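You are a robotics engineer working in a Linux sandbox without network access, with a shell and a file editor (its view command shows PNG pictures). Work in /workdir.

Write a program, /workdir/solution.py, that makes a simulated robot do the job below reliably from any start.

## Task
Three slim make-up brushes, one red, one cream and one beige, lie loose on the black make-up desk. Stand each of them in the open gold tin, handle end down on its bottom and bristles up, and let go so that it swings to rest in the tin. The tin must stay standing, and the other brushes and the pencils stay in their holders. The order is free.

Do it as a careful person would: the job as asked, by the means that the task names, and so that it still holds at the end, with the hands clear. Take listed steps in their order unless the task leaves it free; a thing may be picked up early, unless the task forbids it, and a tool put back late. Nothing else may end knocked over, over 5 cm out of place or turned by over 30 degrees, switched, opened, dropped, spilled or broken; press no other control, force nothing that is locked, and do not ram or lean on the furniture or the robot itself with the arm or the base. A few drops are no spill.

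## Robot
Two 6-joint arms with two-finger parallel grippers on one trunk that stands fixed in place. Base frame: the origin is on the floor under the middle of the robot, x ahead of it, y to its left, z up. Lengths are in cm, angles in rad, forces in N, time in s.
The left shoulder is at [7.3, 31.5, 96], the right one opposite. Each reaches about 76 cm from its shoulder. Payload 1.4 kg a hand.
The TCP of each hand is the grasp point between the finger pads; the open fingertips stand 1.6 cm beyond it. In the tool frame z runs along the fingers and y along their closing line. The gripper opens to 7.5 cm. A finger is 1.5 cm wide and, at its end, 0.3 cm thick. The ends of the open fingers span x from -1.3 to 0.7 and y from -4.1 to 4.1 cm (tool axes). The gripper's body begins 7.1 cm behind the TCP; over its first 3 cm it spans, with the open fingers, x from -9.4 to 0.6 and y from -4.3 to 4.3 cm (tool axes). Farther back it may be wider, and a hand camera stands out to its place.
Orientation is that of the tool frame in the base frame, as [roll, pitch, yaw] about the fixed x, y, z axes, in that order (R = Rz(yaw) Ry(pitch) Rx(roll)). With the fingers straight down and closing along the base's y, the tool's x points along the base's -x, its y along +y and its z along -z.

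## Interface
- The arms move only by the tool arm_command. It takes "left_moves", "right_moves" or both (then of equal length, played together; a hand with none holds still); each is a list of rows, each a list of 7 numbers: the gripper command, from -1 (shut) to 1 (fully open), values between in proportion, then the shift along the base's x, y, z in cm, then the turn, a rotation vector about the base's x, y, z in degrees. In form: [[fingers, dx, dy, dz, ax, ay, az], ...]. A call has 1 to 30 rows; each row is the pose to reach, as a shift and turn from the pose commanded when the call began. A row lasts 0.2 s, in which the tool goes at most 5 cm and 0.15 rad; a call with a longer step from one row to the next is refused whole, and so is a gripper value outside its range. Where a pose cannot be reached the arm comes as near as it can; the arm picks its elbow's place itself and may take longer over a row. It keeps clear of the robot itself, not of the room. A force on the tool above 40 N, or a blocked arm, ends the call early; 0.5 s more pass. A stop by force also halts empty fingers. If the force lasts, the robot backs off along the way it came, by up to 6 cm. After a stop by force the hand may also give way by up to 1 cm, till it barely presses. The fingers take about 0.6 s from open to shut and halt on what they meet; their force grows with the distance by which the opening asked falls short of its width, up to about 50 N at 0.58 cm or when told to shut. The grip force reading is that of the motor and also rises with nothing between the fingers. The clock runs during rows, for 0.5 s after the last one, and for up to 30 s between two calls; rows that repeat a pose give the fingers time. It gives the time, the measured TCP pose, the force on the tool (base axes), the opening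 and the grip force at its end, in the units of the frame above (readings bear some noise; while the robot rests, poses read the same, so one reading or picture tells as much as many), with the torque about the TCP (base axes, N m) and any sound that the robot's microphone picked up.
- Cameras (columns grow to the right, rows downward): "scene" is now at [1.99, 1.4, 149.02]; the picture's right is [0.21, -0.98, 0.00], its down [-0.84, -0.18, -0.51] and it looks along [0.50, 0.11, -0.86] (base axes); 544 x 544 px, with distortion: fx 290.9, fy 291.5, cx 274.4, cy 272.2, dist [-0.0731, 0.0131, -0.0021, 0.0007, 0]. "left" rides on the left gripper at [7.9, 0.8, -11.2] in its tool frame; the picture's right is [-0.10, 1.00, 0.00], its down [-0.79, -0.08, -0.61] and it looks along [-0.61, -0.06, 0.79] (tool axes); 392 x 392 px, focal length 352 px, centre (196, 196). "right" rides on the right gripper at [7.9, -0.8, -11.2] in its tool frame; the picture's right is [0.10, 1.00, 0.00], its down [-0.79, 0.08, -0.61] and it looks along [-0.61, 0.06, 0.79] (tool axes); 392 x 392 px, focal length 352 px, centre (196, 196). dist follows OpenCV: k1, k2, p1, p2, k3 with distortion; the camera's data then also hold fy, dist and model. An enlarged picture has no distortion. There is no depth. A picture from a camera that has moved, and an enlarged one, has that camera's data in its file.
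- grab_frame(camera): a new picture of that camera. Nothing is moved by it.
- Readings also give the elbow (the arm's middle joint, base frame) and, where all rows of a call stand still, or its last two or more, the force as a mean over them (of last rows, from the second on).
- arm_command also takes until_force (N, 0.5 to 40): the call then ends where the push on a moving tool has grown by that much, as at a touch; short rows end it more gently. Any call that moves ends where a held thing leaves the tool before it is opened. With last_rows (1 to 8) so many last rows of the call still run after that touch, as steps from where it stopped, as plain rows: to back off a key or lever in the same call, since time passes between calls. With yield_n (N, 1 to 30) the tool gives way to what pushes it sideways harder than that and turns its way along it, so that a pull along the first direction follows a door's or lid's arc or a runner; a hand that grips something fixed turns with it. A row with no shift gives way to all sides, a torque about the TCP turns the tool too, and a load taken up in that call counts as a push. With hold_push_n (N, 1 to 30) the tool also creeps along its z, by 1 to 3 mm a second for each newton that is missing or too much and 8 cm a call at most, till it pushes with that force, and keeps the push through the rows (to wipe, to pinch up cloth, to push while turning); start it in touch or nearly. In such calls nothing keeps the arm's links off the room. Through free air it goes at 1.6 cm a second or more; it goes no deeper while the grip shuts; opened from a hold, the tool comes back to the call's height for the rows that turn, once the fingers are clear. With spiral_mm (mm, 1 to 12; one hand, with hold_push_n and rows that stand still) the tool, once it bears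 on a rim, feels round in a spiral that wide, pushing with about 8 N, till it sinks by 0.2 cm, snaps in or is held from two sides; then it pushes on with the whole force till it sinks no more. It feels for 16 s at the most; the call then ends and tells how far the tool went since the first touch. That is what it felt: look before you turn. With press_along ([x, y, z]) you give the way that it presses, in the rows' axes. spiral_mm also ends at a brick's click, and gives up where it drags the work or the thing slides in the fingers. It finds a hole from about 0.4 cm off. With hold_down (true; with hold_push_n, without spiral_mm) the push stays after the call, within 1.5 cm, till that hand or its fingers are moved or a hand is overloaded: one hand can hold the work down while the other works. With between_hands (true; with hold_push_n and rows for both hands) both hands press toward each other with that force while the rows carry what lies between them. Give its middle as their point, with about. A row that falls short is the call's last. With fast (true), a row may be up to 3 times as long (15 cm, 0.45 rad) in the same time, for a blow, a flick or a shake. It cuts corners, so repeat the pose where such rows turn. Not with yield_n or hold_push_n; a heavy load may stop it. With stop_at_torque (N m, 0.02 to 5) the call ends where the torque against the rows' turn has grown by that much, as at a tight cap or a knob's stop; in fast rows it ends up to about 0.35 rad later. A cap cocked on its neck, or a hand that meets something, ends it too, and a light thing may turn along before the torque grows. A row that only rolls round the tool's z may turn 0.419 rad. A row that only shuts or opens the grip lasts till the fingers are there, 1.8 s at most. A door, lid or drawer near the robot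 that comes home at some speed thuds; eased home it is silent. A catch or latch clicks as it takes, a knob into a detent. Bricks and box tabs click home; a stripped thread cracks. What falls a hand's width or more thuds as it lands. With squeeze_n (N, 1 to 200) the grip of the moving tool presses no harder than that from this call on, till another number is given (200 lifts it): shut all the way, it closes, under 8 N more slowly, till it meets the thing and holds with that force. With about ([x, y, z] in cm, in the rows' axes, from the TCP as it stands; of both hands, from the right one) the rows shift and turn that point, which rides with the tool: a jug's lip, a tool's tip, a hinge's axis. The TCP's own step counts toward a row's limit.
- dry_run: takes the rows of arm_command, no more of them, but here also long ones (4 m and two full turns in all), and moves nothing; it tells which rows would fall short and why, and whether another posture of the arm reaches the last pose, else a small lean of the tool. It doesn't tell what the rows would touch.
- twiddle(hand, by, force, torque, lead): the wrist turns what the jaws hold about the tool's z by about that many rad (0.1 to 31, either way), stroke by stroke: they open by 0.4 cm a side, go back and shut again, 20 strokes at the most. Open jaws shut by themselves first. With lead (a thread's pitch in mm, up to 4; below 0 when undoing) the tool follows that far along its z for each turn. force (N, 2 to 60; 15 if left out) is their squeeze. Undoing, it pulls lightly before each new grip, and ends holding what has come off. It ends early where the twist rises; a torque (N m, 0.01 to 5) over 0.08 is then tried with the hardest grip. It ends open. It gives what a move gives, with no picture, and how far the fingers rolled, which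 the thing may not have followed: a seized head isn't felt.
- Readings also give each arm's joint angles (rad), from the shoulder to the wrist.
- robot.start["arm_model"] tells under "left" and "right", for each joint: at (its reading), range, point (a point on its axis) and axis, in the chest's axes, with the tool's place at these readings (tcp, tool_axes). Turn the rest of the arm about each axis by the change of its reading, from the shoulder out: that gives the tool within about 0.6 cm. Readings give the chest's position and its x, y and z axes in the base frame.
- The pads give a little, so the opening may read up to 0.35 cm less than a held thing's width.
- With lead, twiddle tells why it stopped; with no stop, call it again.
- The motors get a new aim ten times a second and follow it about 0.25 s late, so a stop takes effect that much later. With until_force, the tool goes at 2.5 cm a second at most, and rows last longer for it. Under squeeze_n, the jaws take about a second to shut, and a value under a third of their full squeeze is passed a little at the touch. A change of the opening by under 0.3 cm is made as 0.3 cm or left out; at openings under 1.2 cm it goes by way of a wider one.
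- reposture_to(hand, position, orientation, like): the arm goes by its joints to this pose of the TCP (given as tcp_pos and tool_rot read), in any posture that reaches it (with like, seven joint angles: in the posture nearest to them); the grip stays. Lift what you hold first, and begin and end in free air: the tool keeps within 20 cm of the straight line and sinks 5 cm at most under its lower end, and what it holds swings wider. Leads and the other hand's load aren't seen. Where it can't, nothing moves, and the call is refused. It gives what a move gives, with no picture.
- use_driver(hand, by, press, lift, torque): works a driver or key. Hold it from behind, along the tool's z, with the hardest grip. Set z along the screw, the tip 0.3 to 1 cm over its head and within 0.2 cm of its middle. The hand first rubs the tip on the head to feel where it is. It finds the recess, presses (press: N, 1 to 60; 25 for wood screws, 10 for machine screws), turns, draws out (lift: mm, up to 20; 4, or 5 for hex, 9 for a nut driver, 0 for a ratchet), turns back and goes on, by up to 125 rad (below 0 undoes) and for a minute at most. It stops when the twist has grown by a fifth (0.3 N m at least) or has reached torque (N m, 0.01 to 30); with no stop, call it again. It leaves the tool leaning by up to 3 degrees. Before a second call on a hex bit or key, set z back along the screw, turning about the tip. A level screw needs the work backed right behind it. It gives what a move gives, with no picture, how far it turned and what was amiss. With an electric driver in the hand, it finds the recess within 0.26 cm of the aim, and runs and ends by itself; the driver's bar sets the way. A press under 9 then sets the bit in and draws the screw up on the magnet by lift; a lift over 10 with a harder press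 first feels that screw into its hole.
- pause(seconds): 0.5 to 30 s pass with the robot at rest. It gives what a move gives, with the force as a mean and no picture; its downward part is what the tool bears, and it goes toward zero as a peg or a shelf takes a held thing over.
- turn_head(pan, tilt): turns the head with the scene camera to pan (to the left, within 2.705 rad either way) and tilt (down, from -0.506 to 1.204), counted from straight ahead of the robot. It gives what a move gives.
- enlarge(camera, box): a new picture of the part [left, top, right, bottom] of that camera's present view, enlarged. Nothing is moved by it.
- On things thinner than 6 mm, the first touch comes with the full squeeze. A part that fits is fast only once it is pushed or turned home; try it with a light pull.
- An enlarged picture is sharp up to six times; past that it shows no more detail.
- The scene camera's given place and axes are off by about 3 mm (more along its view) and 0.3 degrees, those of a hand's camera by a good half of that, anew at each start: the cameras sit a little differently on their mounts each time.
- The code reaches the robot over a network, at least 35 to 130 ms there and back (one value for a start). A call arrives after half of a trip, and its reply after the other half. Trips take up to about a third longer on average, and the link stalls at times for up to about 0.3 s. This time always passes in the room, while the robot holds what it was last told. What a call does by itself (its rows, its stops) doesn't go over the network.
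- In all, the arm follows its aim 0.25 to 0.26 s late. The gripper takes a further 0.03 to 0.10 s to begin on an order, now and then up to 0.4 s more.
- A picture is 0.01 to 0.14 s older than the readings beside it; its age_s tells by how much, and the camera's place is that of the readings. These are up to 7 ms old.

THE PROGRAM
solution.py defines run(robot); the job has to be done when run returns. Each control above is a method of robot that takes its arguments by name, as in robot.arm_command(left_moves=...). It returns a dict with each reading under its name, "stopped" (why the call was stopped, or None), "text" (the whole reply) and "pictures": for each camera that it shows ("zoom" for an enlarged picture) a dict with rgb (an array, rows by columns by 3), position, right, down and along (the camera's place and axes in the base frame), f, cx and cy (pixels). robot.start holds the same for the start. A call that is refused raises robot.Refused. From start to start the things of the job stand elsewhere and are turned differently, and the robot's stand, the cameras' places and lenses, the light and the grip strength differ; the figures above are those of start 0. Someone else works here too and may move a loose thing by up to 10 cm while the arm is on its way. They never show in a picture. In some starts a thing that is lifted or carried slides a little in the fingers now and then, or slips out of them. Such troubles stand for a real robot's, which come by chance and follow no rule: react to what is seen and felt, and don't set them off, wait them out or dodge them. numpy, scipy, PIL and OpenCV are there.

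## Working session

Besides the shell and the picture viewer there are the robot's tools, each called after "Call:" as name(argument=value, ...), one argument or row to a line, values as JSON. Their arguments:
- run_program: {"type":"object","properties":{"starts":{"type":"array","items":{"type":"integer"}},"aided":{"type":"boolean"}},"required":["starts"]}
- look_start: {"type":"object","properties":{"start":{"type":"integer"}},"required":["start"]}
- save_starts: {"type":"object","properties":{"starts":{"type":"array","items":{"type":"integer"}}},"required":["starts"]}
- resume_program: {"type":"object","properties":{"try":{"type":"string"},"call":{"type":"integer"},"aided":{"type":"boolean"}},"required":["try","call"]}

Start 0 reads:
clock: 0.0
left_tcp_pos: [26.13, 58.35, 96.31]
left_tool_rot: [3.128, -0.003, -3.14]
left_contact_force: [-0.6, -0.4, 0.1]
left_ft_torque: [0.0, 0.02, -0.01]
left_width: 7.5
left_gripper_force: 0.1
left_joint angles: [-0.852, 0.391, 0.0, 1.422, 1.318, 1.583, -0.85]
left_elbow: [13.9, 39.09, 120.41]
right_tcp_pos: [26.87, -4.19, 98.9]
right_tool_rot: [-3.13, -0.003, -3.136]
right_contact_force: [-0.7, 0.2, -0.1]
right_ft_torque: [-0.02, -0.02, 0.01]
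right_width: 7.5
right_gripper_force: 0.1
right_joint angles: [0.799, 0.36, 0.0, 1.365, 1.428, 1.576, 0.794]
right_elbow: [13.9, -21.91, 120.69]
chest position: [0.0, -0.01, 96.0]
chest axes: [[1.0, 0.0, 0.0], [0.0, 1.0, 0.0], [0.0, 0.0, 1.0]]
head pan, tilt: [0.211, 1.037]
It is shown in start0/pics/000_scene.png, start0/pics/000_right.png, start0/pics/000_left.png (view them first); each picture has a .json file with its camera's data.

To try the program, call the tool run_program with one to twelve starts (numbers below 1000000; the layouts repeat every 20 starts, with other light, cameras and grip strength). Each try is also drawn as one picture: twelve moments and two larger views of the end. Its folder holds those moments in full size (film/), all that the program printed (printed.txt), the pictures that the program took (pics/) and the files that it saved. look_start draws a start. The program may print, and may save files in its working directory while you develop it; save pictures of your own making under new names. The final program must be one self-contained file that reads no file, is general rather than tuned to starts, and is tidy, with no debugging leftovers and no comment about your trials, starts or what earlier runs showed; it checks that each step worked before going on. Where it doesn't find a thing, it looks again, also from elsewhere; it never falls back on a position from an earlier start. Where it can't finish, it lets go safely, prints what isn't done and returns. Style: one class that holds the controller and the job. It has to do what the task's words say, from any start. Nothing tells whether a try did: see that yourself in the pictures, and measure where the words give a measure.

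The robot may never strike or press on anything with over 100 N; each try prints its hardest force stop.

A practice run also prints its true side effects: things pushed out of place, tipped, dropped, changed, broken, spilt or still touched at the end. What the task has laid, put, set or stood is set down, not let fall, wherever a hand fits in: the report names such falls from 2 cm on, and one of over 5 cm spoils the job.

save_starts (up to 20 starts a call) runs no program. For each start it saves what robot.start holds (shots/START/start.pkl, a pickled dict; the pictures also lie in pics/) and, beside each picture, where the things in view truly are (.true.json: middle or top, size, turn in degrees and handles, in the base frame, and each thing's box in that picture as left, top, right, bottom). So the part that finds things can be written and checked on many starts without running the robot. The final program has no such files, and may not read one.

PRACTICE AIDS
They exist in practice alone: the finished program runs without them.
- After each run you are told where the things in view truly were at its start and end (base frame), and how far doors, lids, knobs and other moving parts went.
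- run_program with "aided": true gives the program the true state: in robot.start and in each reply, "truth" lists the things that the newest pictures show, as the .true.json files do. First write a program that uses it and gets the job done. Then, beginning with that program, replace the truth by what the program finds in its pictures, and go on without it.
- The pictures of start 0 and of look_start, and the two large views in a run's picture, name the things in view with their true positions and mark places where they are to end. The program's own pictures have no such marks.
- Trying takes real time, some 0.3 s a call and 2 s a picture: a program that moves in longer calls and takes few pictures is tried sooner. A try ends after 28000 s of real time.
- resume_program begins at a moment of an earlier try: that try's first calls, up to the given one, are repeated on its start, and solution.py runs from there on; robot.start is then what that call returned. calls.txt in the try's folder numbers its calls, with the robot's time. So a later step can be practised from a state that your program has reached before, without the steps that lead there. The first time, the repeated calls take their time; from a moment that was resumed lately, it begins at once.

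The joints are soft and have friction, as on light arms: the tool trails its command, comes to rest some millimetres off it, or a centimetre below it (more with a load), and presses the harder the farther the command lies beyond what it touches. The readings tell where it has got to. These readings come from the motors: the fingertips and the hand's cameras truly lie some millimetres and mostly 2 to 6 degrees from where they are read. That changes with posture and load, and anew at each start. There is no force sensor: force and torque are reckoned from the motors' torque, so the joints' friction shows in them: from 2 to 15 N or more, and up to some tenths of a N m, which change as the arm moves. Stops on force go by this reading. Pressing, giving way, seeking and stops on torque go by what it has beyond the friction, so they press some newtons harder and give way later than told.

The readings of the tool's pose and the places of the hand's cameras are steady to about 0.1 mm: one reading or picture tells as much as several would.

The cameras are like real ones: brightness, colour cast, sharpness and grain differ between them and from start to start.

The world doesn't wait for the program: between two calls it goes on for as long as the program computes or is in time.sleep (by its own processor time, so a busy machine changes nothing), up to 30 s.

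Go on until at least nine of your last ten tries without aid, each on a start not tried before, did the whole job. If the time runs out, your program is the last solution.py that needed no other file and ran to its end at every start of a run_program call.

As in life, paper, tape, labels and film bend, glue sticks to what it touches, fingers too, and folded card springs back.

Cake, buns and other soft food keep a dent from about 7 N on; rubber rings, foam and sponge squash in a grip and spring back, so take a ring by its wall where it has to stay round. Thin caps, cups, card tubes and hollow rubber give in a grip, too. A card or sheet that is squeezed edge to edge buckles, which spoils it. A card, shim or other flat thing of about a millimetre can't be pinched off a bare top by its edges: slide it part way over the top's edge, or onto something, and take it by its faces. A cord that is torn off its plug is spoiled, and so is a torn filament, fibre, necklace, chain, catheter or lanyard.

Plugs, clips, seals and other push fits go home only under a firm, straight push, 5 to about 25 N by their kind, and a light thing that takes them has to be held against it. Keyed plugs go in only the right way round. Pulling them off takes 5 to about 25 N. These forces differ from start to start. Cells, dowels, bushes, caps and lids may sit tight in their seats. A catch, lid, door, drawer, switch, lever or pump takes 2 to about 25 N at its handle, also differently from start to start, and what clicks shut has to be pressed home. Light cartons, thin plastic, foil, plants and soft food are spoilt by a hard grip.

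```bash
cd /workdir; ls -laR . | head -50; cat start0/pics/*.json; nproc; python3 -c "import cv2, scipy, numpy; print(cv2.__version__, scipy.__version__, numpy.__version__)"
```

```text
.:
total 16
drwxr-xr-x  4 agent agent 4096 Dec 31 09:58 .
drwxr-xr-x 22 root  root  4096 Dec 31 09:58 ..
drwxr-xr-x  2 agent agent 4096 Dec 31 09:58 pics
drwxr-xr-x  3 agent agent 4096 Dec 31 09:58 start0

./pics:
total 8
drwxr-xr-x 2 agent agent 4096 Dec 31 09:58 .
drwxr-xr-x 4 agent agent 4096 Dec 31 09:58 ..

./start0:
total 12
drwxr-xr-x 3 agent agent 4096 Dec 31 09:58 .
drwxr-xr-x 4 agent agent 4096 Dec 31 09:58 ..
drwxr-xr-x 2 agent agent 4096 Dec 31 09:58 pics

./start0/pics:
total 920
drwxr-xr-x 2 agent agent   4096 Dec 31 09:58 .
drwxr-xr-x 3 agent agent   4096 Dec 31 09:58 ..
-rw-r--r-- 1 agent agent    196 Jan  1  1970 000_left.json
-rw-r--r-- 1 agent agent 226803 Jan  1  1970 000_left.png
-rw-r--r-- 1 agent agent    195 Jan  1  1970 000_right.json
-rw-r--r-- 1 agent agent 248013 Jan  1  1970 000_right.png
-rw-r--r-- 1 agent agent    271 Jan  1  1970 000_scene.json
-rw-r--r-- 1 agent agent 441258 Jan  1  1970 000_scene.png
{"position": [18.32, 58.99, 107.64], "right": [0.0953, 0.9954, 0.0146], "down": [0.7887, -0.0845, 0.609], "along": [0.6074, -0.0465, -0.7931], "f": 351.6, "cx": 196.0, "cy": 196.0, "age_s": 0.033}{"position": [19.08, -4.89, 110.1], "right": [-0.1025, 0.9947, -0.0106], "down": [0.7883, 0.0877, 0.609], "along": [0.6067, 0.0541, -0.7931], "f": 351.6, "cx": 196.0, "cy": 196.0, "age_s": 0.028}{"position": [1.99, 1.4, 149.02], "right": [0.2089, -0.9779, 0.0], "down": [-0.8417, -0.1798, -0.5092], "along": [0.498, 0.1064, -0.8606], "f": 290.9, "cx": 274.4, "cy": 272.2, "fy": 291.5, "dist": [-0.0731, 0.0131, -0.0021, 0.0007, 0], "model": "radial", "age_s": 0.018}2
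4.12.0 1.16.1 2.3.5
```

View /workdir/start0/pics/000_scene.png

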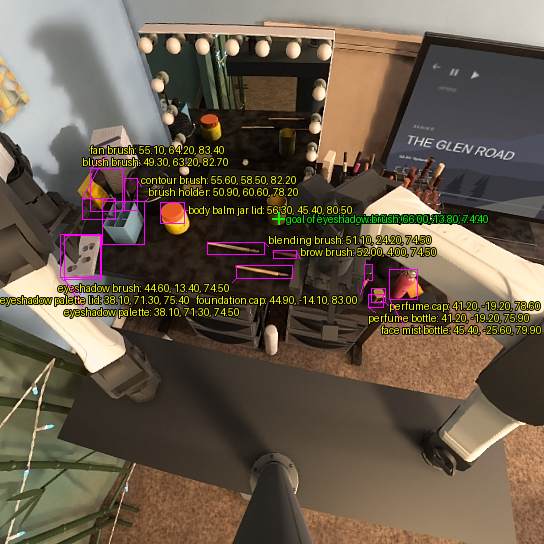

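View /workdir/start0/pics/000_right.png

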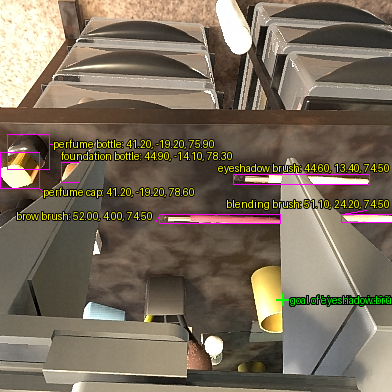

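View /workdir/start0/pics/000_left.png

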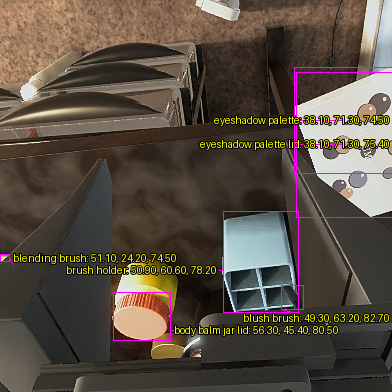

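Call:
save_starts(
  starts=[0,1,2,3,4,5,6,7,8,9,10,11,12,13,14,15,16,17,18,19],
)

```text
shots/0: start.pkl, pics/000_scene.true.json, pics/000_right.true.json, pics/000_left.true.json
shots/1: start.pkl, pics/000_scene.true.json, pics/000_right.true.json, pics/000_left.true.json
shots/2: start.pkl, pics/000_scene.true.json, pics/000_right.true.json, pics/000_left.true.json
shots/3: start.pkl, pics/000_scene.true.json, pics/000_right.true.json, pics/000_left.true.json
shots/4: start.pkl, pics/000_scene.true.json, pics/000_right.true.json, pics/000_left.true.json
shots/5: start.pkl, pics/000_scene.true.json, pics/000_right.true.json, pics/000_left.true.json
shots/6: start.pkl, pics/000_scene.true.json, pics/000_right.true.json, pics/000_left.true.json
shots/7: start.pkl, pics/000_scene.true.json, pics/000_right.true.json, pics/000_left.true.json
shots/8: start.pkl, pics/000_scene.true.json, pics/000_right.true.json, pics/000_left.true.json
shots/9: start.pkl, pics/000_scene.true.json, pics/000_right.true.json, pics/000_left.true.json
shots/10: start.pkl, pics/000_scene.true.json, pics/000_right.true.json, pics/000_left.true.json
shots/11: start.pkl, pics/000_scene.true.json, pics/000_right.true.json, pics/000_left.true.json
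shots/12: start.pkl, pics/000_scene.true.json, pics/000_right.true.json, pics/000_left.true.json
shots/13: start.pkl, pics/000_scene.true.json, pics/000_right.true.json, pics/000_left.true.json
shots/14: start.pkl, pics/000_scene.true.json, pics/000_right.true.json, pics/000_left.true.json
shots/15: start.pkl, pics/000_scene.true.json, pics/000_right.true.json, pics/000_left.true.json
shots/16: start.pkl, pics/000_scene.true.json, pics/000_right.true.json, pics/000_left.true.json
shots/17: start.pkl, pics/000_scene.true.json, pics/000_right.true.json, pics/000_left.true.json
shots/18: start.pkl, pics/000_scene.true.json, pics/000_right.true.json, pics/000_left.true.json
shots/19: start.pkl, pics/000_scene.true.json, pics/000_right.true.json, pics/000_left.true.json
```

```bash
cd /workdir; ls -R shots | head -40; cat shots/0/pics/*scene*.true.json
```

```text
shots:
0
1
10
11
12
13
14
15
16
17
18
19
2
3
4
5
6
7
8
9

shots/0:
pics
start.pkl

shots/0/pics:
000_left.json
000_left.png
000_left.true.json
000_right.json
000_right.png
000_right.true.json
000_scene.json
000_scene.png
000_scene.true.json

shots/1:
pics
start.pkl
{"time_s": 0.0, "things": [{"name": "blending brush", "centre": [51.1, 24.2, 74.5], "size": [1.1, 1.0, 18.3], "yaw": 0.0, "tilt": 90, "foot_top_z": [74.0, 75.0], "box": [207, 242, 264, 254]}, {"name": "gold tin", "top": [66.0, 13.8, 74.4], "size": [4.2, 4.2], "yaw": 48.0}, {"name": "brow brush", "centre": [52.0, 4.0, 74.5], "size": [1.0, 1.0, 16.8], "yaw": 0.0, "tilt": 90, "foot_top_z": [74.0, 75.0], "box": [273, 250, 296, 258]}, {"name": "eyeshadow brush", "centre": [44.6, 13.4, 74.5], "size": [1.0, 1.0, 17.3], "yaw": 0.0, "tilt": 90, "foot_top_z": [74.0, 75.0], "box": [236, 265, 292, 278]}, {"name": "blush brush", "centre": [49.3, 63.2, 82.7], "size":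 [3.2, 2.3, 17.8], "yaw": -1.0, "tilt": 22, "foot_top_z": [73.7, 91.7], "box": [82, 198, 115, 219]}, {"name": "foundation cap", "centre": [44.9, -14.1, 83.0], "size": [3.1, 3.1, 3.6], "yaw": 8.0, "tilt": 0, "foot_top_z": [81.2, 84.8], "box": [364, 264, 372, 280]}, {"name": "eyeshadow palette lid", "centre": [38.1, 71.3, 75.4], "handles": [[39.8, 66.7, 75.5]], "moves": "turns", "axis": [-0.94, -0.34, 0.0], "pivot": [36.4, 76.0, 75.2], "now": -0.0, "shut_open": [0.0, 125.0], "box": [60, 234, 100, 277]}, {"name": "eyeshadow palette", "centre": [38.1, 71.3, 74.5], "size": [15.0, 10.0, 1.1], "yaw": 20.0, "tilt": 0, "foot_top_z": [74.0, 75.1], "box": [64, 235, 101, 279]}, {"name": "perfume cap", "centre": [41.2, -19.2, 78.6], "size": [2.7, 2.7, 2.4], "yaw": 20.0, "tilt": 0, "foot_top_z": [77.4, 79.8], "box": [371, 288, 385, 302]}, {"name": "foundation bottle", "centre": [44.9, -14.1, 78.3], "size": [3.3, 3.3, 8.6], "yaw": 8.0, "tilt": 0, "foot_top_z": [74.0, 82.6]}, {"name": "brush holder", "centre": [50.9, 60.6, 78.2], "size": [10.5, 7.1, 8.5], "yaw": 8.0, "tilt": 0, "foot_top_z": [74.0, 82.5], "box": [102, 201, 144, 244]}, {"name": "contour brush", "centre": [55.6, 58.5, 82.2], "size": [3.8, 2.7, 16.8], "yaw": 2.0, "tilt": 22, "foot_top_z": [73.6, 90.9], "box": [124, 178, 137, 210]}, {"name": "fan brush", "centre": [55.1, 64.2, 83.4], "size": [4.2, 3.0, 19.3], "yaw": -2.0, "tilt": 22, "foot_top_z": [73.5, 93.3], "box": [90, 168, 122, 211]}, {"name": "perfume bottle", "centre": [41.2, -19.2, 75.9], "size": [3.4, 3.4, 3.8], "yaw": 20.0, "tilt": 0, "foot_top_z": [74.0, 77.8], "box": [368, 294, 383, 307]}, {"name": "body balm jar lid", "centre": [56.3, 45.4, 80.5], "size": [6.8, 6.8, 2.2], "yaw": 0.0, "tilt": 0, "foot_top_z": [79.4, 81.6], "box": [160, 202, 184, 223]}, {"name":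 "face mist bottle", "centre": [45.4, -25.6, 79.9], "size": [4.0, 4.0, 11.9], "yaw": -8.0, "tilt": 0, "foot_top_z": [74.0, 85.9], "box": [389, 269, 417, 299]}]}
```

```bash
cd /workdir; cat > /tmp/a.py <<'E'
import json,pickle,numpy as np
d=pickle.load(open('shots/0/start.pkl','rb'))
for k,v in d.items():
    if k!='pictures': print(k,':',v)
print({k:v for k,v in d['pictures']['scene'].items() if k!='rgb'})
for s in range(20):
    T={}
    for c in ['scene','left','right']:
        for t in json.load(open(f'shots/{s}/pics/000_{c}.true.json'))['things']: T[t['name']]=t
    d=pickle.load(open(f'shots/{s}/start.pkl','rb'))
    print(s,d['left_tcp_pos'],d['right_tcp_pos'],d.get('head pan, tilt'))
    for n in ['gold tin','blending brush','brow brush','eyeshadow brush']:
        print('   ',T.get(n))
    print('    ',[(n,t.get('centre')) for n,t in T.items() if n not in ['gold tin','blending brush','brow brush','eyeshadow brush']])
E
python3 /tmp/a.py
```

```text
stopped : None
text : clock: 0.0
left_tcp_pos: [26.13, 58.35, 96.31]
left_tool_rot: [3.128, -0.003, -3.14]
left_contact_force: [-0.6, -0.4, 0.1]
left_ft_torque: [0.0, 0.02, -0.01]
left_width: 7.5
left_gripper_force: 0.1
left_joint angles: [-0.852, 0.391, 0.0, 1.422, 1.318, 1.583, -0.85]
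left_elbow: [13.9, 39.09, 120.41]
right_tcp_pos: [26.87, -4.19, 98.9]
right_tool_rot: [-3.13, -0.003, -3.136]
right_contact_force: [-0.7, 0.2, -0.1]
right_ft_torque: [-0.02, -0.02, 0.01]
right_width: 7.5
right_gripper_force: 0.1
right_joint angles: [0.799, 0.36, 0.0, 1.365, 1.428, 1.576, 0.794]
right_elbow: [13.9, -21.91, 120.69]
chest position: [0.0, -0.01, 96.0]
chest axes: [[1.0, 0.0, 0.0], [0.0, 1.0, 0.0], [0.0, 0.0, 1.0]]
head pan, tilt: [0.211, 1.037]
clock : 0.0
left_tcp_pos : [26.13, 58.35, 96.31]
left_tool_rot : [3.128, -0.003, -3.14]
left_contact_force : [-0.6, -0.4, 0.1]
left_ft_torque : [0.0, 0.02, -0.01]
left_width : 7.5
left_gripper_force : 0.1
left_joint angles : [-0.852, 0.391, 0.0, 1.422, 1.318, 1.583, -0.85]
left_elbow : [13.9, 39.09, 120.41]
right_tcp_pos : [26.87, -4.19, 98.9]
right_tool_rot : [-3.13, -0.003, -3.136]
right_contact_force : [-0.7, 0.2, -0.1]
right_ft_torque : [-0.02, -0.02, 0.01]
right_width : 7.5
right_gripper_force : 0.1
right_joint angles : [0.799, 0.36, 0.0, 1.365, 1.428, 1.576, 0.794]
right_elbow : [13.9, -21.91, 120.69]
chest position : [0.0, -0.01, 96.0]
chest axes : [[1.0, 0.0, 0.0], [0.0, 1.0, 0.0], [0.0, 0.0, 1.0]]
head pan, tilt : [0.211, 1.037]
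arm_model : {'left': {'at': [-0.85242, 0.39148, 0.0, 1.42297, 1.31842, 1.58232, -0.85032], 'range': [[-2.58309, 3.01942], [-1.53589, 2.05949], [0.0, 0.0], [0.03491, 3.05433], [-1.53589, 1.53589], [0.03491, 3.10669], [-2.05949, 2.05949]], 'point': [[6.0, 30.0, -4.09], [7.32, 31.5, 0.0], [7.32, 31.5, 0.0], [13.95, 39.09, 24.4], [30.55, 58.08, 24.32], [33.19, 61.1, 16.95], [30.58, 58.18, 13.39]], 'axis': [[0.0, 0.0, -1.0], [-0.7529, 0.6582, 0.0], [0.0, 0.0, 0.0], [-0.7529, 0.6582, 0.0], [-0.7529, 0.6582, 0.0], [0.6581, 0.7528, 0.0089], [0.0029, -0.0143, 0.9999]], 'slides': [False, False, False, False, False, False, False], 'tcp': [26.14, 58.36, 0.3], 'tool_axes': [[-1.0, -0.0022, 0.0028], [-0.0022, 0.9999, 0.0143], [-0.0029, 0.0143, -0.9999]]}, 'right': {'at': [0.79901, 0.35936, 0.0, 1.36485, 1.4282, 1.57638, 0.79412], 'range': [[-2.58309, 3.01942], [-1.53589, 2.05949], [0.0, 0.0], [0.03491, 3.05433], [-1.53589, 1.53589], [0.03491, 3.10669], [-2.05949, 2.05949]], 'point': [[6.0, -30.0, -4.09], [7.39, -28.56, 0.0], [7.39, -28.56, 0.0], [13.87, -21.91, 24.71], [31.39, -3.9, 26.9], [34.09, -1.13, 19.46], [31.33, -4.0, 15.97]], 'axis': [[0.0, 0.0, 1.0], [-0.7167, 0.6974, 0.0], [0.0, 0.0, 0.0], [-0.7167, 0.6974, 0.0], [-0.7167, 0.6974, 0.0], [-0.6974, -0.7166, 0.0109], [-0.0037, -0.0117, -0.9999]], 'slides': [False, False, False, False, False, False, False], 'tcp': [26.88, -4.18, 2.89], 'tool_axes': [[-1.0, -0.0049, 0.0037], [-0.0049, 0.9999, -0.0117], [-0.0037, -0.0117, -0.9999]]}}
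{'position': array([  1.99,   1.4 , 149.02]), 'right': array([ 0.2089, -0.9779,  0.    ]), 'down': array([-0.8417, -0.1798, -0.5092]), 'along': array([ 0.498 ,  0.1064, -0.8606]), 'f': 290.9, 'cx': 274.4, 'cy': 272.2, 'fy': 291.5, 'dist': array([-0.0731,  0.0131, -0.0021,  0.0007,  0.    ]), 'model': 'radial', 'age_s': 0.018}
0 [26.13, 58.35, 96.31] [26.87, -4.19, 98.9] [0.211, 1.037]
    {'name': 'gold tin', 'top': [66.0, 13.8, 74.4], 'size': [4.2, 4.2], 'yaw': 48.0}
    {'name': 'blending brush', 'centre': [51.1, 24.2, 74.5], 'size': [1.1, 1.0, 18.3], 'yaw': 0.0, 'tilt': 90, 'foot_top_z': [74.0, 75.0], 'box': [341, 214, 392, 222]}
    {'name': 'brow brush', 'centre': [52.0, 4.0, 74.5], 'size': [1.0, 1.0, 16.8], 'yaw': 0.0, 'tilt': 90, 'foot_top_z': [74.0, 75.0], 'box': [159, 214, 280, 223]}
    {'name': 'eyeshadow brush', 'centre': [44.6, 13.4, 74.5], 'size': [1.0, 1.0, 17.3], 'yaw': 0.0, 'tilt': 90, 'foot_top_z': [74.0, 75.0], 'box': [233, 174, 369, 184]}
     [('blush brush', [49.3, 63.2, 82.7]), ('foundation cap', [44.9, -14.1, 83.0]), ('eyeshadow palette lid', [38.1, 71.3, 75.4]), ('eyeshadow palette', [38.1, 71.3, 74.5]), ('perfume cap', [41.2, -19.2, 78.6]), ('foundation bottle', [44.9, -14.1, 78.3]), ('brush holder', [50.9, 60.6, 78.2]), ('contour brush', [55.6, 58.5, 82.2]), ('fan brush', [55.1, 64.2, 83.4]), ('perfume bottle', [41.2, -19.2, 75.9]), ('body balm jar lid', [56.3, 45.4, 80.5]), ('face mist bottle', [45.4, -25.6, 79.9])]
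1 [33.76, 25.67, 98.51] [26.48, -6.24, 99.43] [0.321, 1.059]
    {'name': 'gold tin', 'top': [65.2, 12.0, 74.4], 'size': [4.2, 4.2], 'yaw': 162.0}
    {'name': 'blending brush', 'centre': [51.1, 24.2, 74.5], 'size': [1.1, 1.0, 18.3], 'yaw': 0.0, 'tilt': 90, 'foot_top_z': [74.0, 75.0], 'box': [363, 227, 392, 237]}
    {'name': 'brow brush', 'centre': [52.0, 4.0, 74.5], 'size': [1.0, 1.0, 16.8], 'yaw': 0.0, 'tilt': 90, 'foot_top_z': [74.0, 75.0], 'box': [201, 218, 281, 231]}
    {'name': 'eyeshadow brush', 'centre': [44.6, 13.4, 74.5], 'size': [1.0, 1.0, 17.3], 'yaw': 0.0, 'tilt': 90, 'foot_top_z': [74.0, 75.0], 'box': [279, 182, 392, 198]}
     [('foundation cap', [44.9, -14.1, 83.0]), ('perfume cap', [41.2, -19.2, 78.6]), ('foundation bottle', [44.9, -14.1, 78.3]), ('face mist pump', [45.4, -25.6, 87.3]), ('perfume bottle', [41.2, -19.2, 75.9]), ('face mist bottle', [45.4, -25.6, 79.9]), ('body balm jar lid', [56.3, 45.4, 80.5]), ('kabuki brush', [51.2, -21.7, 77.5]), ('string light button', [6.1, 47.2, 109.2]), ('body balm jar', [56.3, 45.4, 77.6]), ('lipstick cap', [53.8, -26.1, 79.4]), ('lash glue box', [56.8, -15.5, 75.0])]
2 [29.48, 26.37, 97.97] [26.9, -5.31, 96.48] [0.019, 0.927]
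    {'name': 'gold tin', 'top': [55.9, 27.7, 74.4], 'size': [4.2, 4.2], 'yaw': 149.0}
    {'name': 'blending brush', 'centre': [46.1, 19.2, 74.5], 'size': [1.1, 1.0, 18.3], 'yaw': 0.0, 'tilt': 90, 'foot_top_z': [74.0, 75.0], 'box': [352, 227, 392, 239]}
    {'name': 'brow brush', 'centre': [47.0, -1.0, 74.5], 'size': [1.0, 1.0, 16.8], 'yaw': 0.0, 'tilt': 90, 'foot_top_z': [74.0, 75.0], 'box': [163, 215, 277, 232]}
    {'name': 'eyeshadow brush', 'centre': [39.6, 8.4, 74.5], 'size': [1.0, 1.0, 17.3], 'yaw': 0.0, 'tilt': 90, 'foot_top_z': [74.0, 75.0], 'box': [248, 170, 392, 191]}
     [('foundation cap', [39.9, -19.1, 83.0]), ('foundation bottle', [39.9, -19.1, 78.3]), ('perfume cap', [36.2, -24.2, 78.6]), ('perfume bottle', [36.2, -24.2, 75.9]), ('face mist pump', [40.4, -30.6, 87.3]), ('face mist bottle', [40.4, -30.6, 79.9]), ('kabuki brush', [46.2, -26.7, 77.5]), ('body balm jar', [51.3, 40.4, 77.6]), ('powder tin', [55.9, 27.7, 78.1]), ('powder brush', [61.0, -5.7, 82.7]), ('lash glue box', [51.8, -20.5, 75.0]), ('lipstick cap', [48.8, -31.1, 79.4])]
3 [31.11, 24.32, 100.8] [27.02, -4.44, 93.59] [0.218, 0.89]
    {'name': 'gold tin', 'top': [54.6, 14.4, 74.4], 'size': [4.2, 4.2], 'yaw': 2.0}
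    {'name': 'blending brush', 'centre': [46.1, 19.2, 74.5], 'size': [1.1, 1.0, 18.3], 'yaw': 0.0, 'tilt': 90, 'foot_top_z': [74.0, 75.0], 'box': [352, 224, 392, 234]}
    {'name': 'brow brush', 'centre': [47.0, -1.0, 74.5], 'size': [1.0, 1.0, 16.8], 'yaw': 0.0, 'tilt': 90, 'foot_top_z': [74.0, 75.0], 'box': [136, 223, 274, 234]}
    {'name': 'eyeshadow brush', 'centre': [39.6, 8.4, 74.5], 'size': [1.0, 1.0, 17.3], 'yaw': 0.0, 'tilt': 90, 'foot_top_z': [74.0, 75.0], 'box': [222, 173, 387, 186]}
     [('foundation cap', [39.9, -19.1, 83.0]), ('foundation bottle', [39.9, -19.1, 78.3]), ('perfume cap', [36.2, -24.2, 78.6]), ('perfume bottle', [36.2, -24.2, 75.9]), ('body balm jar lid', [51.3, 40.4, 80.5]), ('face mist bottle', [40.4, -30.6, 79.9]), ('kabuki brush', [46.2, -26.7, 77.5]), ('powder tin', [54.6, 14.4, 78.1]), ('lash glue box', [51.8, -20.5, 75.0]), ('body balm jar', [51.3, 40.4, 77.6]), ('string light button', [1.1, 42.2, 109.2]), ('contour brush', [50.6, 53.5, 82.2])]
4 [29.65, 26.09, 95.53] [26.95, -4.66, 93.56] [0.553, 1.147]
    {'name': 'gold tin', 'top': [56.9, 21.5, 74.4], 'size': [4.2, 4.2], 'yaw': 94.0}
    {'name': 'blending brush', 'centre': [46.1, 24.2, 74.5], 'size': [1.1, 1.0, 18.3], 'yaw': 0.0, 'tilt': 90, 'foot_top_z': [74.0, 75.0], 'box': [355, 221, 392, 233]}
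    {'name': 'brow brush', 'centre': [47.0, 4.0, 74.5], 'size': [1.0, 1.0, 16.8], 'yaw': 0.0, 'tilt': 90, 'foot_top_z': [74.0, 75.0], 'box': [186, 211, 277, 227]}
    {'name': 'eyeshadow brush', 'centre': [39.6, 13.4, 74.5], 'size': [1.0, 1.0, 17.3], 'yaw': 0.0, 'tilt': 90, 'foot_top_z': [74.0, 75.0], 'box': [304, 169, 392, 186]}
     [('foundation bottle', [39.9, -14.1, 78.3]), ('perfume cap', [36.2, -19.2, 78.6]), ('perfume bottle', [36.2, -19.2, 75.9]), ('face mist pump', [40.4, -25.6, 87.3]), ('face mist bottle', [40.4, -25.6, 79.9]), ('kabuki brush', [46.2, -21.7, 77.5]), ('body balm jar lid', [51.3, 45.4, 80.5]), ('lash glue box', [51.8, -15.5, 75.0]), ('powder tin', [56.9, 21.5, 78.1]), ('lipstick cap', [48.8, -26.1, 79.4]), ('powder brush', [61.0, -0.7, 82.7]), ('body balm jar', [51.3, 45.4, 77.6])]
5 [28.16, 27.74, 101.32] [27.09, -2.22, 93.61] [0.171, 0.909]
    {'name': 'gold tin', 'top': [53.6, 18.6, 74.4], 'size': [4.2, 4.2], 'yaw': 33.0}
    {'name': 'blending brush', 'centre': [46.1, 24.2, 74.5], 'size': [1.1, 1.0, 18.3], 'yaw': 0.0, 'tilt': 90, 'foot_top_z': [74.0, 75.0], 'box': [383, 239, 392, 247]}
    {'name': 'brow brush', 'centre': [47.0, 4.0, 74.5], 'size': [1.0, 1.0, 16.8], 'yaw': 0.0, 'tilt': 90, 'foot_top_z': [74.0, 75.0], 'box': [171, 223, 284, 242]}
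    {'name': 'eyeshadow brush', 'centre': [39.6, 13.4, 74.5], 'size': [1.0, 1.0, 17.3], 'yaw': 0.0, 'tilt': 90, 'foot_top_z': [74.0, 75.0], 'box': [265, 178, 392, 200]}
     [('foundation cap', [39.9, -14.1, 83.0]), ('foundation bottle', [39.9, -14.1, 78.3]), ('perfume cap', [36.2, -19.2, 78.6]), ('perfume bottle', [36.2, -19.2, 75.9]), ('face mist bottle', [40.4, -25.6, 79.9]), ('kabuki brush', [46.2, -21.7, 77.5]), ('lash glue box', [51.8, -15.5, 75.0]), ('string light button', [1.1, 47.2, 109.2]), ('body balm jar lid', [51.3, 45.4, 80.5]), ('powder tin', [53.6, 18.6, 78.1]), ('blotting paper pack', [43.4, -30.4, 74.2]), ('powder compact lid', [39.1, -34.2, 75.4])]
6 [29.61, 26.5, 100.08] [27.21, -3.18, 93.62] [0.309, 1.045]
    None
    {'name': 'blending brush', 'centre': [46.1, 24.2, 74.5], 'size': [1.1, 1.0, 18.3], 'yaw': 0.0, 'tilt': 90, 'foot_top_z': [74.0, 75.0], 'box': [374, 242, 392, 252]}
    {'name': 'brow brush', 'centre': [47.0, 4.0, 74.5], 'size': [1.0, 1.0, 16.8], 'yaw': 0.0, 'tilt': 90, 'foot_top_z': [74.0, 75.0], 'box': [186, 226, 277, 244]}
    {'name': 'eyeshadow brush', 'centre': [39.6, 13.4, 74.5], 'size': [1.0, 1.0, 17.3], 'yaw': 0.0, 'tilt': 90, 'foot_top_z': [74.0, 75.0], 'box': [315, 185, 392, 204]}
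     [('foundation cap', [39.9, -14.1, 83.0]), ('foundation bottle', [39.9, -14.1, 78.3]), ('perfume cap', [36.2, -19.2, 78.6]), ('perfume bottle', [36.2, -19.2, 75.9]), ('face mist pump', [40.4, -25.6, 87.3]), ('face mist bottle', [40.4, -25.6, 79.9]), ('kabuki brush', [46.2, -21.7, 77.5]), ('lash glue box', [51.8, -15.5, 75.0]), ('lipstick cap', [48.8, -26.1, 79.4]), ('powder brush', [61.0, -0.7, 82.7]), ('body balm jar lid', [51.3, 45.4, 80.5]), ('powder tin', [53.4, 13.8, 78.1]), ('mascara', [52.2, -26.0, 79.2])]
7 [31.18, 23.9, 97.14] [32.83, -6.11, 93.58] [0.143, 1.126]
    {'name': 'gold tin', 'top': [57.9, 19.4, 74.4], 'size': [4.2, 4.2], 'yaw': -96.0}
    {'name': 'blending brush', 'centre': [46.1, 24.2, 74.5], 'size': [1.1, 1.0, 18.3], 'yaw': 0.0, 'tilt': 90, 'foot_top_z': [74.0, 75.0]}
    {'name': 'brow brush', 'centre': [47.0, 4.0, 74.5], 'size': [1.0, 1.0, 16.8], 'yaw': 0.0, 'tilt': 90, 'foot_top_z': [74.0, 75.0], 'box': [205, 187, 364, 201]}
    {'name': 'eyeshadow brush', 'centre': [39.6, 13.4, 74.5], 'size': [1.0, 1.0, 17.3], 'yaw': 0.0, 'tilt': 90, 'foot_top_z': [74.0, 75.0], 'box': [307, 127, 392, 141]}
     [('foundation cap', [39.9, -14.1, 83.0]), ('foundation bottle', [39.9, -14.1, 78.3]), ('perfume cap', [36.2, -19.2, 78.6]), ('face mist pump', [40.4, -25.6, 87.3]), ('perfume bottle', [36.2, -19.2, 75.9]), ('face mist bottle', [40.4, -25.6, 79.9]), ('kabuki brush', [46.2, -21.7, 77.5]), ('lash glue box', [51.8, -15.5, 75.0]), ('powder brush', [61.0, -0.7, 82.7]), ('lipstick cap', [48.8, -26.1, 79.4]), ('mascara wand', [52.3, -28.8, 81.4])]
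8 [29.93, 29.04, 93.47] [27.02, -4.22, 93.53] [0.023, 0.831]
    None
    {'name': 'blending brush', 'centre': [46.1, 24.2, 74.5], 'size': [1.1, 1.0, 18.3], 'yaw': 0.0, 'tilt': 90, 'foot_top_z': [74.0, 75.0], 'box': [358, 228, 392, 238]}
    {'name': 'brow brush', 'centre': [47.0, 4.0, 74.5], 'size': [1.0, 1.0, 16.8], 'yaw': 0.0, 'tilt': 90, 'foot_top_z': [74.0, 75.0], 'box': [190, 224, 278, 237]}
    {'name': 'eyeshadow brush', 'centre': [39.6, 13.4, 74.5], 'size': [1.0, 1.0, 17.3], 'yaw': 0.0, 'tilt': 90, 'foot_top_z': [74.0, 75.0], 'box': [307, 177, 392, 191]}
     [('foundation cap', [39.9, -14.1, 83.0]), ('foundation bottle', [39.9, -14.1, 78.3]), ('perfume cap', [36.2, -19.2, 78.6]), ('perfume bottle', [36.2, -19.2, 75.9]), ('face mist bottle', [40.4, -25.6, 79.9]), ('kabuki brush', [46.2, -21.7, 77.5]), ('lash glue box', [51.8, -15.5, 75.0]), ('powder brush', [61.0, -0.7, 82.7]), ('powder tin', [56.0, 13.3, 78.1]), ('blotting paper pack', [43.4, -30.4, 74.2]), ('powder compact lid', [39.1, -34.2, 75.4]), ('powder compact', [39.1, -34.2, 74.5]), ('brush holder', [45.9, 60.6, 78.2])]
9 [29.98, 25.82, 97.17] [27.23, -2.97, 93.59] [0.36, 1.084]
    {'name': 'gold tin', 'top': [65.1, 15.0, 74.4], 'size': [4.2, 4.2], 'yaw': -120.0}
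    {'name': 'blending brush', 'centre': [51.1, 24.2, 74.5], 'size': [1.1, 1.0, 18.3], 'yaw': 0.0, 'tilt': 90, 'foot_top_z': [74.0, 75.0]}
    {'name': 'brow brush', 'centre': [52.0, 4.0, 74.5], 'size': [1.0, 1.0, 16.8], 'yaw': 0.0, 'tilt': 90, 'foot_top_z': [74.0, 75.0], 'box': [168, 257, 281, 276]}
    {'name': 'eyeshadow brush', 'centre': [44.6, 13.4, 74.5], 'size': [1.0, 1.0, 17.3], 'yaw': 0.0, 'tilt': 90, 'foot_top_z': [74.0, 75.0], 'box': [255, 220, 392, 244]}
     [('foundation cap', [44.9, -14.1, 83.0]), ('perfume cap', [41.2, -19.2, 78.6]), ('perfume bottle', [41.2, -19.2, 75.9]), ('face mist bottle', [45.4, -25.6, 79.9]), ('kabuki brush', [51.2, -21.7, 77.5]), ('string light button', [6.1, 47.2, 109.2]), ('lash glue box', [56.8, -15.5, 75.0]), ('body balm jar lid', [56.3, 45.4, 80.5]), ('powder brush', [66.0, -0.7, 82.7]), ('blotting paper pack', [48.4, -30.4, 74.2]), ('powder compact lid', [44.1, -34.2, 75.4]), ('body balm jar', [56.3, 45.4, 77.6])]
10 [29.34, 26.58, 99.95] [27.05, -1.2, 93.51] [0.281, 0.986]
    {'name': 'gold tin', 'top': [56.3, 29.0, 74.4], 'size': [4.2, 4.2], 'yaw': -151.0}
    {'name': 'blending brush', 'centre': [46.1, 24.2, 74.5], 'size': [1.1, 1.0, 18.3], 'yaw': 0.0, 'tilt': 90, 'foot_top_z': [74.0, 75.0], 'box': [341, 210, 392, 220]}
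    {'name': 'brow brush', 'centre': [47.0, 4.0, 74.5], 'size': [1.0, 1.0, 16.8], 'yaw': 0.0, 'tilt': 90, 'foot_top_z': [74.0, 75.0], 'box': [140, 209, 282, 220]}
    {'name': 'eyeshadow brush', 'centre': [39.6, 13.4, 74.5], 'size': [1.0, 1.0, 17.3], 'yaw': 0.0, 'tilt': 90, 'foot_top_z': [74.0, 75.0], 'box': [226, 160, 390, 175]}
     [('foundation cap', [39.9, -14.1, 83.0]), ('foundation bottle', [39.9, -14.1, 78.3]), ('perfume cap', [36.2, -19.2, 78.6]), ('perfume bottle', [36.2, -19.2, 75.9]), ('face mist bottle', [40.4, -25.6, 79.9]), ('kabuki brush', [46.2, -21.7, 77.5]), ('powder brush', [61.0, -0.7, 82.7]), ('lash glue box', [51.8, -15.5, 75.0]), ('powder tin', [56.3, 29.0, 78.1]), ('string light button', [1.1, 47.2, 109.2]), ('body balm jar', [51.3, 45.4, 77.6]), ('blotting paper pack', [43.4, -30.4, 74.2])]
11 [28.24, 27.27, 96.71] [27.09, 2.13, 93.64] [0.106, 0.887]
    {'name': 'gold tin', 'top': [56.9, 33.9, 74.4], 'size': [4.2, 4.2], 'yaw': -172.0}
    {'name': 'blending brush', 'centre': [46.1, 24.2, 74.5], 'size': [1.1, 1.0, 18.3], 'yaw': 0.0, 'tilt': 90, 'foot_top_z': [74.0, 75.0], 'box': [379, 245, 392, 255]}
    {'name': 'brow brush', 'centre': [47.0, 4.0, 74.5], 'size': [1.0, 1.0, 16.8], 'yaw': 0.0, 'tilt': 90, 'foot_top_z': [74.0, 75.0], 'box': [133, 215, 281, 243]}
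    {'name': 'eyeshadow brush', 'centre': [39.6, 13.4, 74.5], 'size': [1.0, 1.0, 17.3], 'yaw': 0.0, 'tilt': 90, 'foot_top_z': [74.0, 75.0], 'box': [226, 174, 392, 206]}
     [('foundation cap', [39.9, -14.1, 83.0]), ('foundation bottle', [39.9, -14.1, 78.3]), ('perfume cap', [36.2, -19.2, 78.6]), ('perfume bottle', [36.2, -19.2, 75.9]), ('face mist bottle', [40.4, -25.6, 79.9]), ('kabuki brush', [46.2, -21.7, 77.5]), ('body balm jar lid', [51.3, 45.4, 80.5]), ('powder tin', [56.9, 33.9, 78.1]), ('body balm jar', [51.3, 45.4, 77.6]), ('brush pot', [65.4, -3.4, 77.5]), ('liquid lipstick wand', [58.5, -25.7, 83.1]), ('brush holder', [45.9, 60.6, 78.2])]
12 [27.37, 28.19, 101.37] [27.32, -1.77, 93.53] [0.133, 0.878]
    {'name': 'gold tin', 'top': [56.0, 15.4, 74.4], 'size': [4.2, 4.2], 'yaw': 46.0}
    {'name': 'blending brush', 'centre': [46.1, 24.2, 74.5], 'size': [1.1, 1.0, 18.3], 'yaw': 0.0, 'tilt': 90, 'foot_top_z': [74.0, 75.0], 'box': [361, 235, 392, 247]}
    {'name': 'brow brush', 'centre': [47.0, 4.0, 74.5], 'size': [1.0, 1.0, 16.8], 'yaw': 0.0, 'tilt': 90, 'foot_top_z': [74.0, 75.0], 'box': [153, 216, 276, 237]}
    {'name': 'eyeshadow brush', 'centre': [39.6, 13.4, 74.5], 'size': [1.0, 1.0, 17.3], 'yaw': 0.0, 'tilt': 90, 'foot_top_z': [74.0, 75.0], 'box': [246, 174, 392, 200]}
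     [('foundation cap', [39.9, -14.1, 83.0]), ('foundation bottle', [39.9, -14.1, 78.3]), ('perfume cap', [36.2, -19.2, 78.6]), ('perfume bottle', [36.2, -19.2, 75.9]), ('face mist bottle', [40.4, -25.6, 79.9]), ('kabuki brush', [46.2, -21.7, 77.5]), ('powder brush', [61.0, -0.7, 82.7]), ('lash glue box', [51.8, -15.5, 75.0]), ('body balm jar lid', [51.3, 45.4, 80.5]), ('powder tin', [56.0, 15.4, 78.1]), ('blotting paper pack', [43.4, -30.4, 74.2]), ('powder compact lid', [39.1, -34.2, 75.4])]
13 [30.76, 24.74, 101.49] [27.1, -3.36, 93.57] [0.218, 1.1]
    {'name': 'gold tin', 'top': [62.1, 11.6, 74.4], 'size': [4.2, 4.2], 'yaw': 156.0}
    {'name': 'blending brush', 'centre': [46.1, 24.2, 74.5], 'size': [1.1, 1.0, 18.3], 'yaw': 0.0, 'tilt': 90, 'foot_top_z': [74.0, 75.0], 'box': [361, 227, 392, 238]}
    {'name': 'brow brush', 'centre': [47.0, 4.0, 74.5], 'size': [1.0, 1.0, 16.8], 'yaw': 0.0, 'tilt': 90, 'foot_top_z': [74.0, 75.0], 'box': [172, 216, 279, 233]}
    {'name': 'eyeshadow brush', 'centre': [39.6, 13.4, 74.5], 'size': [1.0, 1.0, 17.3], 'yaw': 0.0, 'tilt': 90, 'foot_top_z': [74.0, 75.0], 'box': [264, 172, 392, 191]}
     [('foundation cap', [39.9, -14.1, 83.0]), ('foundation bottle', [39.9, -14.1, 78.3]), ('perfume cap', [36.2, -19.2, 78.6]), ('perfume bottle', [36.2, -19.2, 75.9]), ('face mist pump', [40.4, -25.6, 87.3]), ('face mist bottle', [40.4, -25.6, 79.9]), ('kabuki brush', [46.2, -21.7, 77.5]), ('lash glue box', [51.8, -15.5, 75.0]), ('powder brush', [61.0, -0.7, 82.7]), ('lipstick cap', [48.8, -26.1, 79.4]), ('body balm jar lid', [51.3, 45.4, 80.5]), ('blotting paper pack', [43.4, -30.4, 74.2])]
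14 [31.13, 24.6, 98.36] [27.23, -2.76, 93.54] [-0.007, 0.967]
    {'name': 'gold tin', 'top': [58.9, 32.5, 74.4], 'size': [4.2, 4.2], 'yaw': 70.0}
    {'name': 'blending brush', 'centre': [51.1, 24.2, 74.5], 'size': [1.1, 1.0, 18.3], 'yaw': 0.0, 'tilt': 90, 'foot_top_z': [74.0, 75.0]}
    {'name': 'brow brush', 'centre': [52.0, 4.0, 74.5], 'size': [1.0, 1.0, 16.8], 'yaw': 0.0, 'tilt': 90, 'foot_top_z': [74.0, 75.0], 'box': [152, 254, 279, 275]}
    {'name': 'eyeshadow brush', 'centre': [44.6, 13.4, 74.5], 'size': [1.0, 1.0, 17.3], 'yaw': 0.0, 'tilt': 90, 'foot_top_z': [74.0, 75.0], 'box': [238, 218, 383, 243]}
     [('foundation cap', [44.9, -14.1, 83.0]), ('perfume cap', [41.2, -19.2, 78.6]), ('foundation bottle', [44.9, -14.1, 78.3]), ('perfume bottle', [41.2, -19.2, 75.9]), ('face mist bottle', [45.4, -25.6, 79.9]), ('kabuki brush', [51.2, -21.7, 77.5]), ('powder tin', [58.9, 32.5, 78.1]), ('body balm jar lid', [56.3, 45.4, 80.5]), ('powder brush', [66.0, -0.7, 82.7]), ('body balm jar', [56.3, 45.4, 77.6]), ('blotting paper pack', [48.4, -30.4, 74.2]), ('powder compact lid', [44.1, -34.2, 75.4])]
15 [34.42, 29.19, 97.97] [27.05, -3.97, 93.53] [0.061, 0.902]
    {'name': 'gold tin', 'top': [64.9, 9.4, 74.4], 'size': [4.2, 4.2], 'yaw': 39.0}
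    {'name': 'blending brush', 'centre': [51.1, 24.2, 74.5], 'size': [1.1, 1.0, 18.3], 'yaw': 0.0, 'tilt': 90, 'foot_top_z': [74.0, 75.0], 'box': [379, 253, 392, 262]}
    {'name': 'brow brush', 'centre': [52.0, 4.0, 74.5], 'size': [1.0, 1.0, 16.8], 'yaw': 0.0, 'tilt': 90, 'foot_top_z': [74.0, 75.0], 'box': [170, 245, 277, 258]}
    {'name': 'eyeshadow brush', 'centre': [44.6, 13.4, 74.5], 'size': [1.0, 1.0, 17.3], 'yaw': 0.0, 'tilt': 90, 'foot_top_z': [74.0, 75.0], 'box': [254, 206, 392, 223]}
     [('foundation cap', [44.9, -14.1, 83.0]), ('perfume cap', [41.2, -19.2, 78.6]), ('foundation bottle', [44.9, -14.1, 78.3]), ('perfume bottle', [41.2, -19.2, 75.9]), ('face mist bottle', [45.4, -25.6, 79.9]), ('kabuki brush', [51.2, -21.7, 77.5]), ('body balm jar', [56.3, 45.4, 77.6]), ('lash glue box', [56.8, -15.5, 75.0]), ('contour brush', [55.6, 58.5, 82.2]), ('powder brush', [66.0, -0.7, 82.7]), ('blotting paper pack', [48.4, -30.4, 74.2]), ('powder compact lid', [44.1, -34.2, 75.4])]
16 [33.41, 25.55, 97.85] [32.48, -7.83, 95.6] [0.024, 0.927]
    {'name': 'gold tin', 'top': [61.0, 18.9, 74.4], 'size': [4.2, 4.2], 'yaw': -82.0}
    {'name': 'blending brush', 'centre': [46.1, 19.2, 74.5], 'size': [1.1, 1.0, 18.3], 'yaw': 0.0, 'tilt': 90, 'foot_top_z': [74.0, 75.0], 'box': [342, 175, 392, 187]}
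    {'name': 'brow brush', 'centre': [47.0, -1.0, 74.5], 'size': [1.0, 1.0, 16.8], 'yaw': 0.0, 'tilt': 90, 'foot_top_z': [74.0, 75.0], 'box': [169, 169, 320, 185]}
    {'name': 'eyeshadow brush', 'centre': [39.6, 8.4, 74.5], 'size': [1.0, 1.0, 17.3], 'yaw': 0.0, 'tilt': 90, 'foot_top_z': [74.0, 75.0], 'box': [264, 114, 392, 133]}
     [('foundation cap', [39.9, -19.1, 83.0]), ('foundation bottle', [39.9, -19.1, 78.3]), ('perfume cap', [36.2, -24.2, 78.6]), ('face mist pump', [40.4, -30.6, 87.3]), ('perfume bottle', [36.2, -24.2, 75.9]), ('body balm jar lid', [51.3, 40.4, 80.5]), ('powder brush', [61.0, -5.7, 82.7]), ('face mist bottle', [40.4, -30.6, 79.9]), ('kabuki brush', [46.2, -26.7, 77.5]), ('body balm jar', [51.3, 40.4, 77.6]), ('mascara wand', [52.2, -31.0, 81.9]), ('lipstick cap', [48.8, -31.1, 79.4])]
17 [31.01, 24.29, 102.46] [26.07, -7.54, 98.35] [0.405, 0.843]
    None
    {'name': 'blending brush', 'centre': [46.1, 19.2, 74.5], 'size': [1.1, 1.0, 18.3], 'yaw': 0.0, 'tilt': 90, 'foot_top_z': [74.0, 75.0], 'box': [324, 199, 392, 207]}
    {'name': 'brow brush', 'centre': [47.0, -1.0, 74.5], 'size': [1.0, 1.0, 16.8], 'yaw': 0.0, 'tilt': 90, 'foot_top_z': [74.0, 75.0], 'box': [167, 203, 280, 211]}
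    {'name': 'eyeshadow brush', 'centre': [39.6, 8.4, 74.5], 'size': [1.0, 1.0, 17.3], 'yaw': 0.0, 'tilt': 90, 'foot_top_z': [74.0, 75.0], 'box': [244, 155, 392, 164]}
     [('foundation cap', [39.9, -19.1, 83.0]), ('foundation bottle', [39.9, -19.1, 78.3]), ('perfume cap', [36.2, -24.2, 78.6]), ('face mist pump', [40.4, -30.6, 87.3]), ('perfume bottle', [36.2, -24.2, 75.9]), ('face mist bottle', [40.4, -30.6, 79.9]), ('body balm jar lid', [51.3, 40.4, 80.5]), ('kabuki brush', [46.2, -26.7, 77.5]), ('string light button', [1.1, 42.2, 109.2]), ('powder brush', [61.0, -5.7, 82.7]), ('body balm jar', [51.3, 40.4, 77.6]), ('powder tin', [53.3, 8.1, 78.1]), ('lash glue box', [51.8, -20.5, 75.0])]
18 [39.39, 30.16, 93.57] [27.19, -0.54, 93.61] [0.061, 1.129]
    {'name': 'gold tin', 'top': [55.1, 24.5, 74.4], 'size': [4.2, 4.2], 'yaw': -47.0}
    {'name': 'blending brush', 'centre': [46.1, 24.2, 74.5], 'size': [1.1, 1.0, 18.3], 'yaw': 0.0, 'tilt': 90, 'foot_top_z': [74.0, 75.0], 'box': [365, 227, 392, 237]}
    {'name': 'brow brush', 'centre': [47.0, 4.0, 74.5], 'size': [1.0, 1.0, 16.8], 'yaw': 0.0, 'tilt': 90, 'foot_top_z': [74.0, 75.0], 'box': [154, 218, 281, 234]}
    {'name': 'eyeshadow brush', 'centre': [39.6, 13.4, 74.5], 'size': [1.0, 1.0, 17.3], 'yaw': 0.0, 'tilt': 90, 'foot_top_z': [74.0, 75.0], 'box': [244, 170, 392, 189]}
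     [('foundation cap', [39.9, -14.1, 83.0]), ('body balm jar lid', [51.3, 45.4, 80.5]), ('powder tin', [55.1, 24.5, 78.1]), ('foundation bottle', [39.9, -14.1, 78.3]), ('perfume cap', [36.2, -19.2, 78.6]), ('body balm jar', [51.3, 45.4, 77.6]), ('perfume bottle', [36.2, -19.2, 75.9]), ('face mist pump', [40.4, -25.6, 87.3]), ('contour brush', [50.6, 58.5, 82.2]), ('face mist bottle', [40.4, -25.6, 79.9]), ('kabuki brush', [46.2, -21.7, 77.5]), ('lash glue box', [51.8, -15.5, 75.0])]
19 [35.23, 27.34, 93.53] [27.15, -1.59, 93.65] [0.305, 1.131]
    {'name': 'gold tin', 'top': [56.2, 27.8, 74.4], 'size': [4.2, 4.2], 'yaw': -87.0}
    {'name': 'blending brush', 'centre': [46.1, 24.2, 74.5], 'size': [1.1, 1.0, 18.3], 'yaw': 0.0, 'tilt': 90, 'foot_top_z': [74.0, 75.0], 'box': [369, 241, 392, 252]}
    {'name': 'brow brush', 'centre': [47.0, 4.0, 74.5], 'size': [1.0, 1.0, 16.8], 'yaw': 0.0, 'tilt': 90, 'foot_top_z': [74.0, 75.0], 'box': [159, 228, 278, 246]}
    {'name': 'eyeshadow brush', 'centre': [39.6, 13.4, 74.5], 'size': [1.0, 1.0, 17.3], 'yaw': 0.0, 'tilt': 90, 'foot_top_z': [74.0, 75.0], 'box': [251, 182, 392, 204]}
     [('foundation cap', [39.9, -14.1, 83.0]), ('foundation bottle', [39.9, -14.1, 78.3]), ('perfume cap', [36.2, -19.2, 78.6]), ('perfume bottle', [36.2, -19.2, 75.9]), ('powder tin', [56.2, 27.8, 78.1]), ('body balm jar lid', [51.3, 45.4, 80.5]), ('face mist pump', [40.4, -25.6, 87.3]), ('body balm jar', [51.3, 45.4, 77.6]), ('face mist bottle', [40.4, -25.6, 79.9]), ('kabuki brush', [46.2, -21.7, 77.5]), ('lash glue box', [51.8, -15.5, 75.0]), ('lipstick cap', [48.8, -26.1, 79.4])]
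```

```bash
cd /workdir; mkdir -p my; cat > /tmp/b.py <<'E'
import pickle,numpy as np
from PIL import Image
for k in range(2):
  ims=[pickle.load(open(f'shots/{s}/start.pkl','rb'))['pictures']['scene']['rgb'][60:360,20:520] for s in range(k*10,k*10+10)]
  ims+=[ims[0]*0]*2
  Image.fromarray(np.vstack([np.hstack(ims[i*3:i*3+3]) for i in range(4)])).save(f'my/all{k}.png')
E
python3 /tmp/b.py
```

```text
(no output)
```

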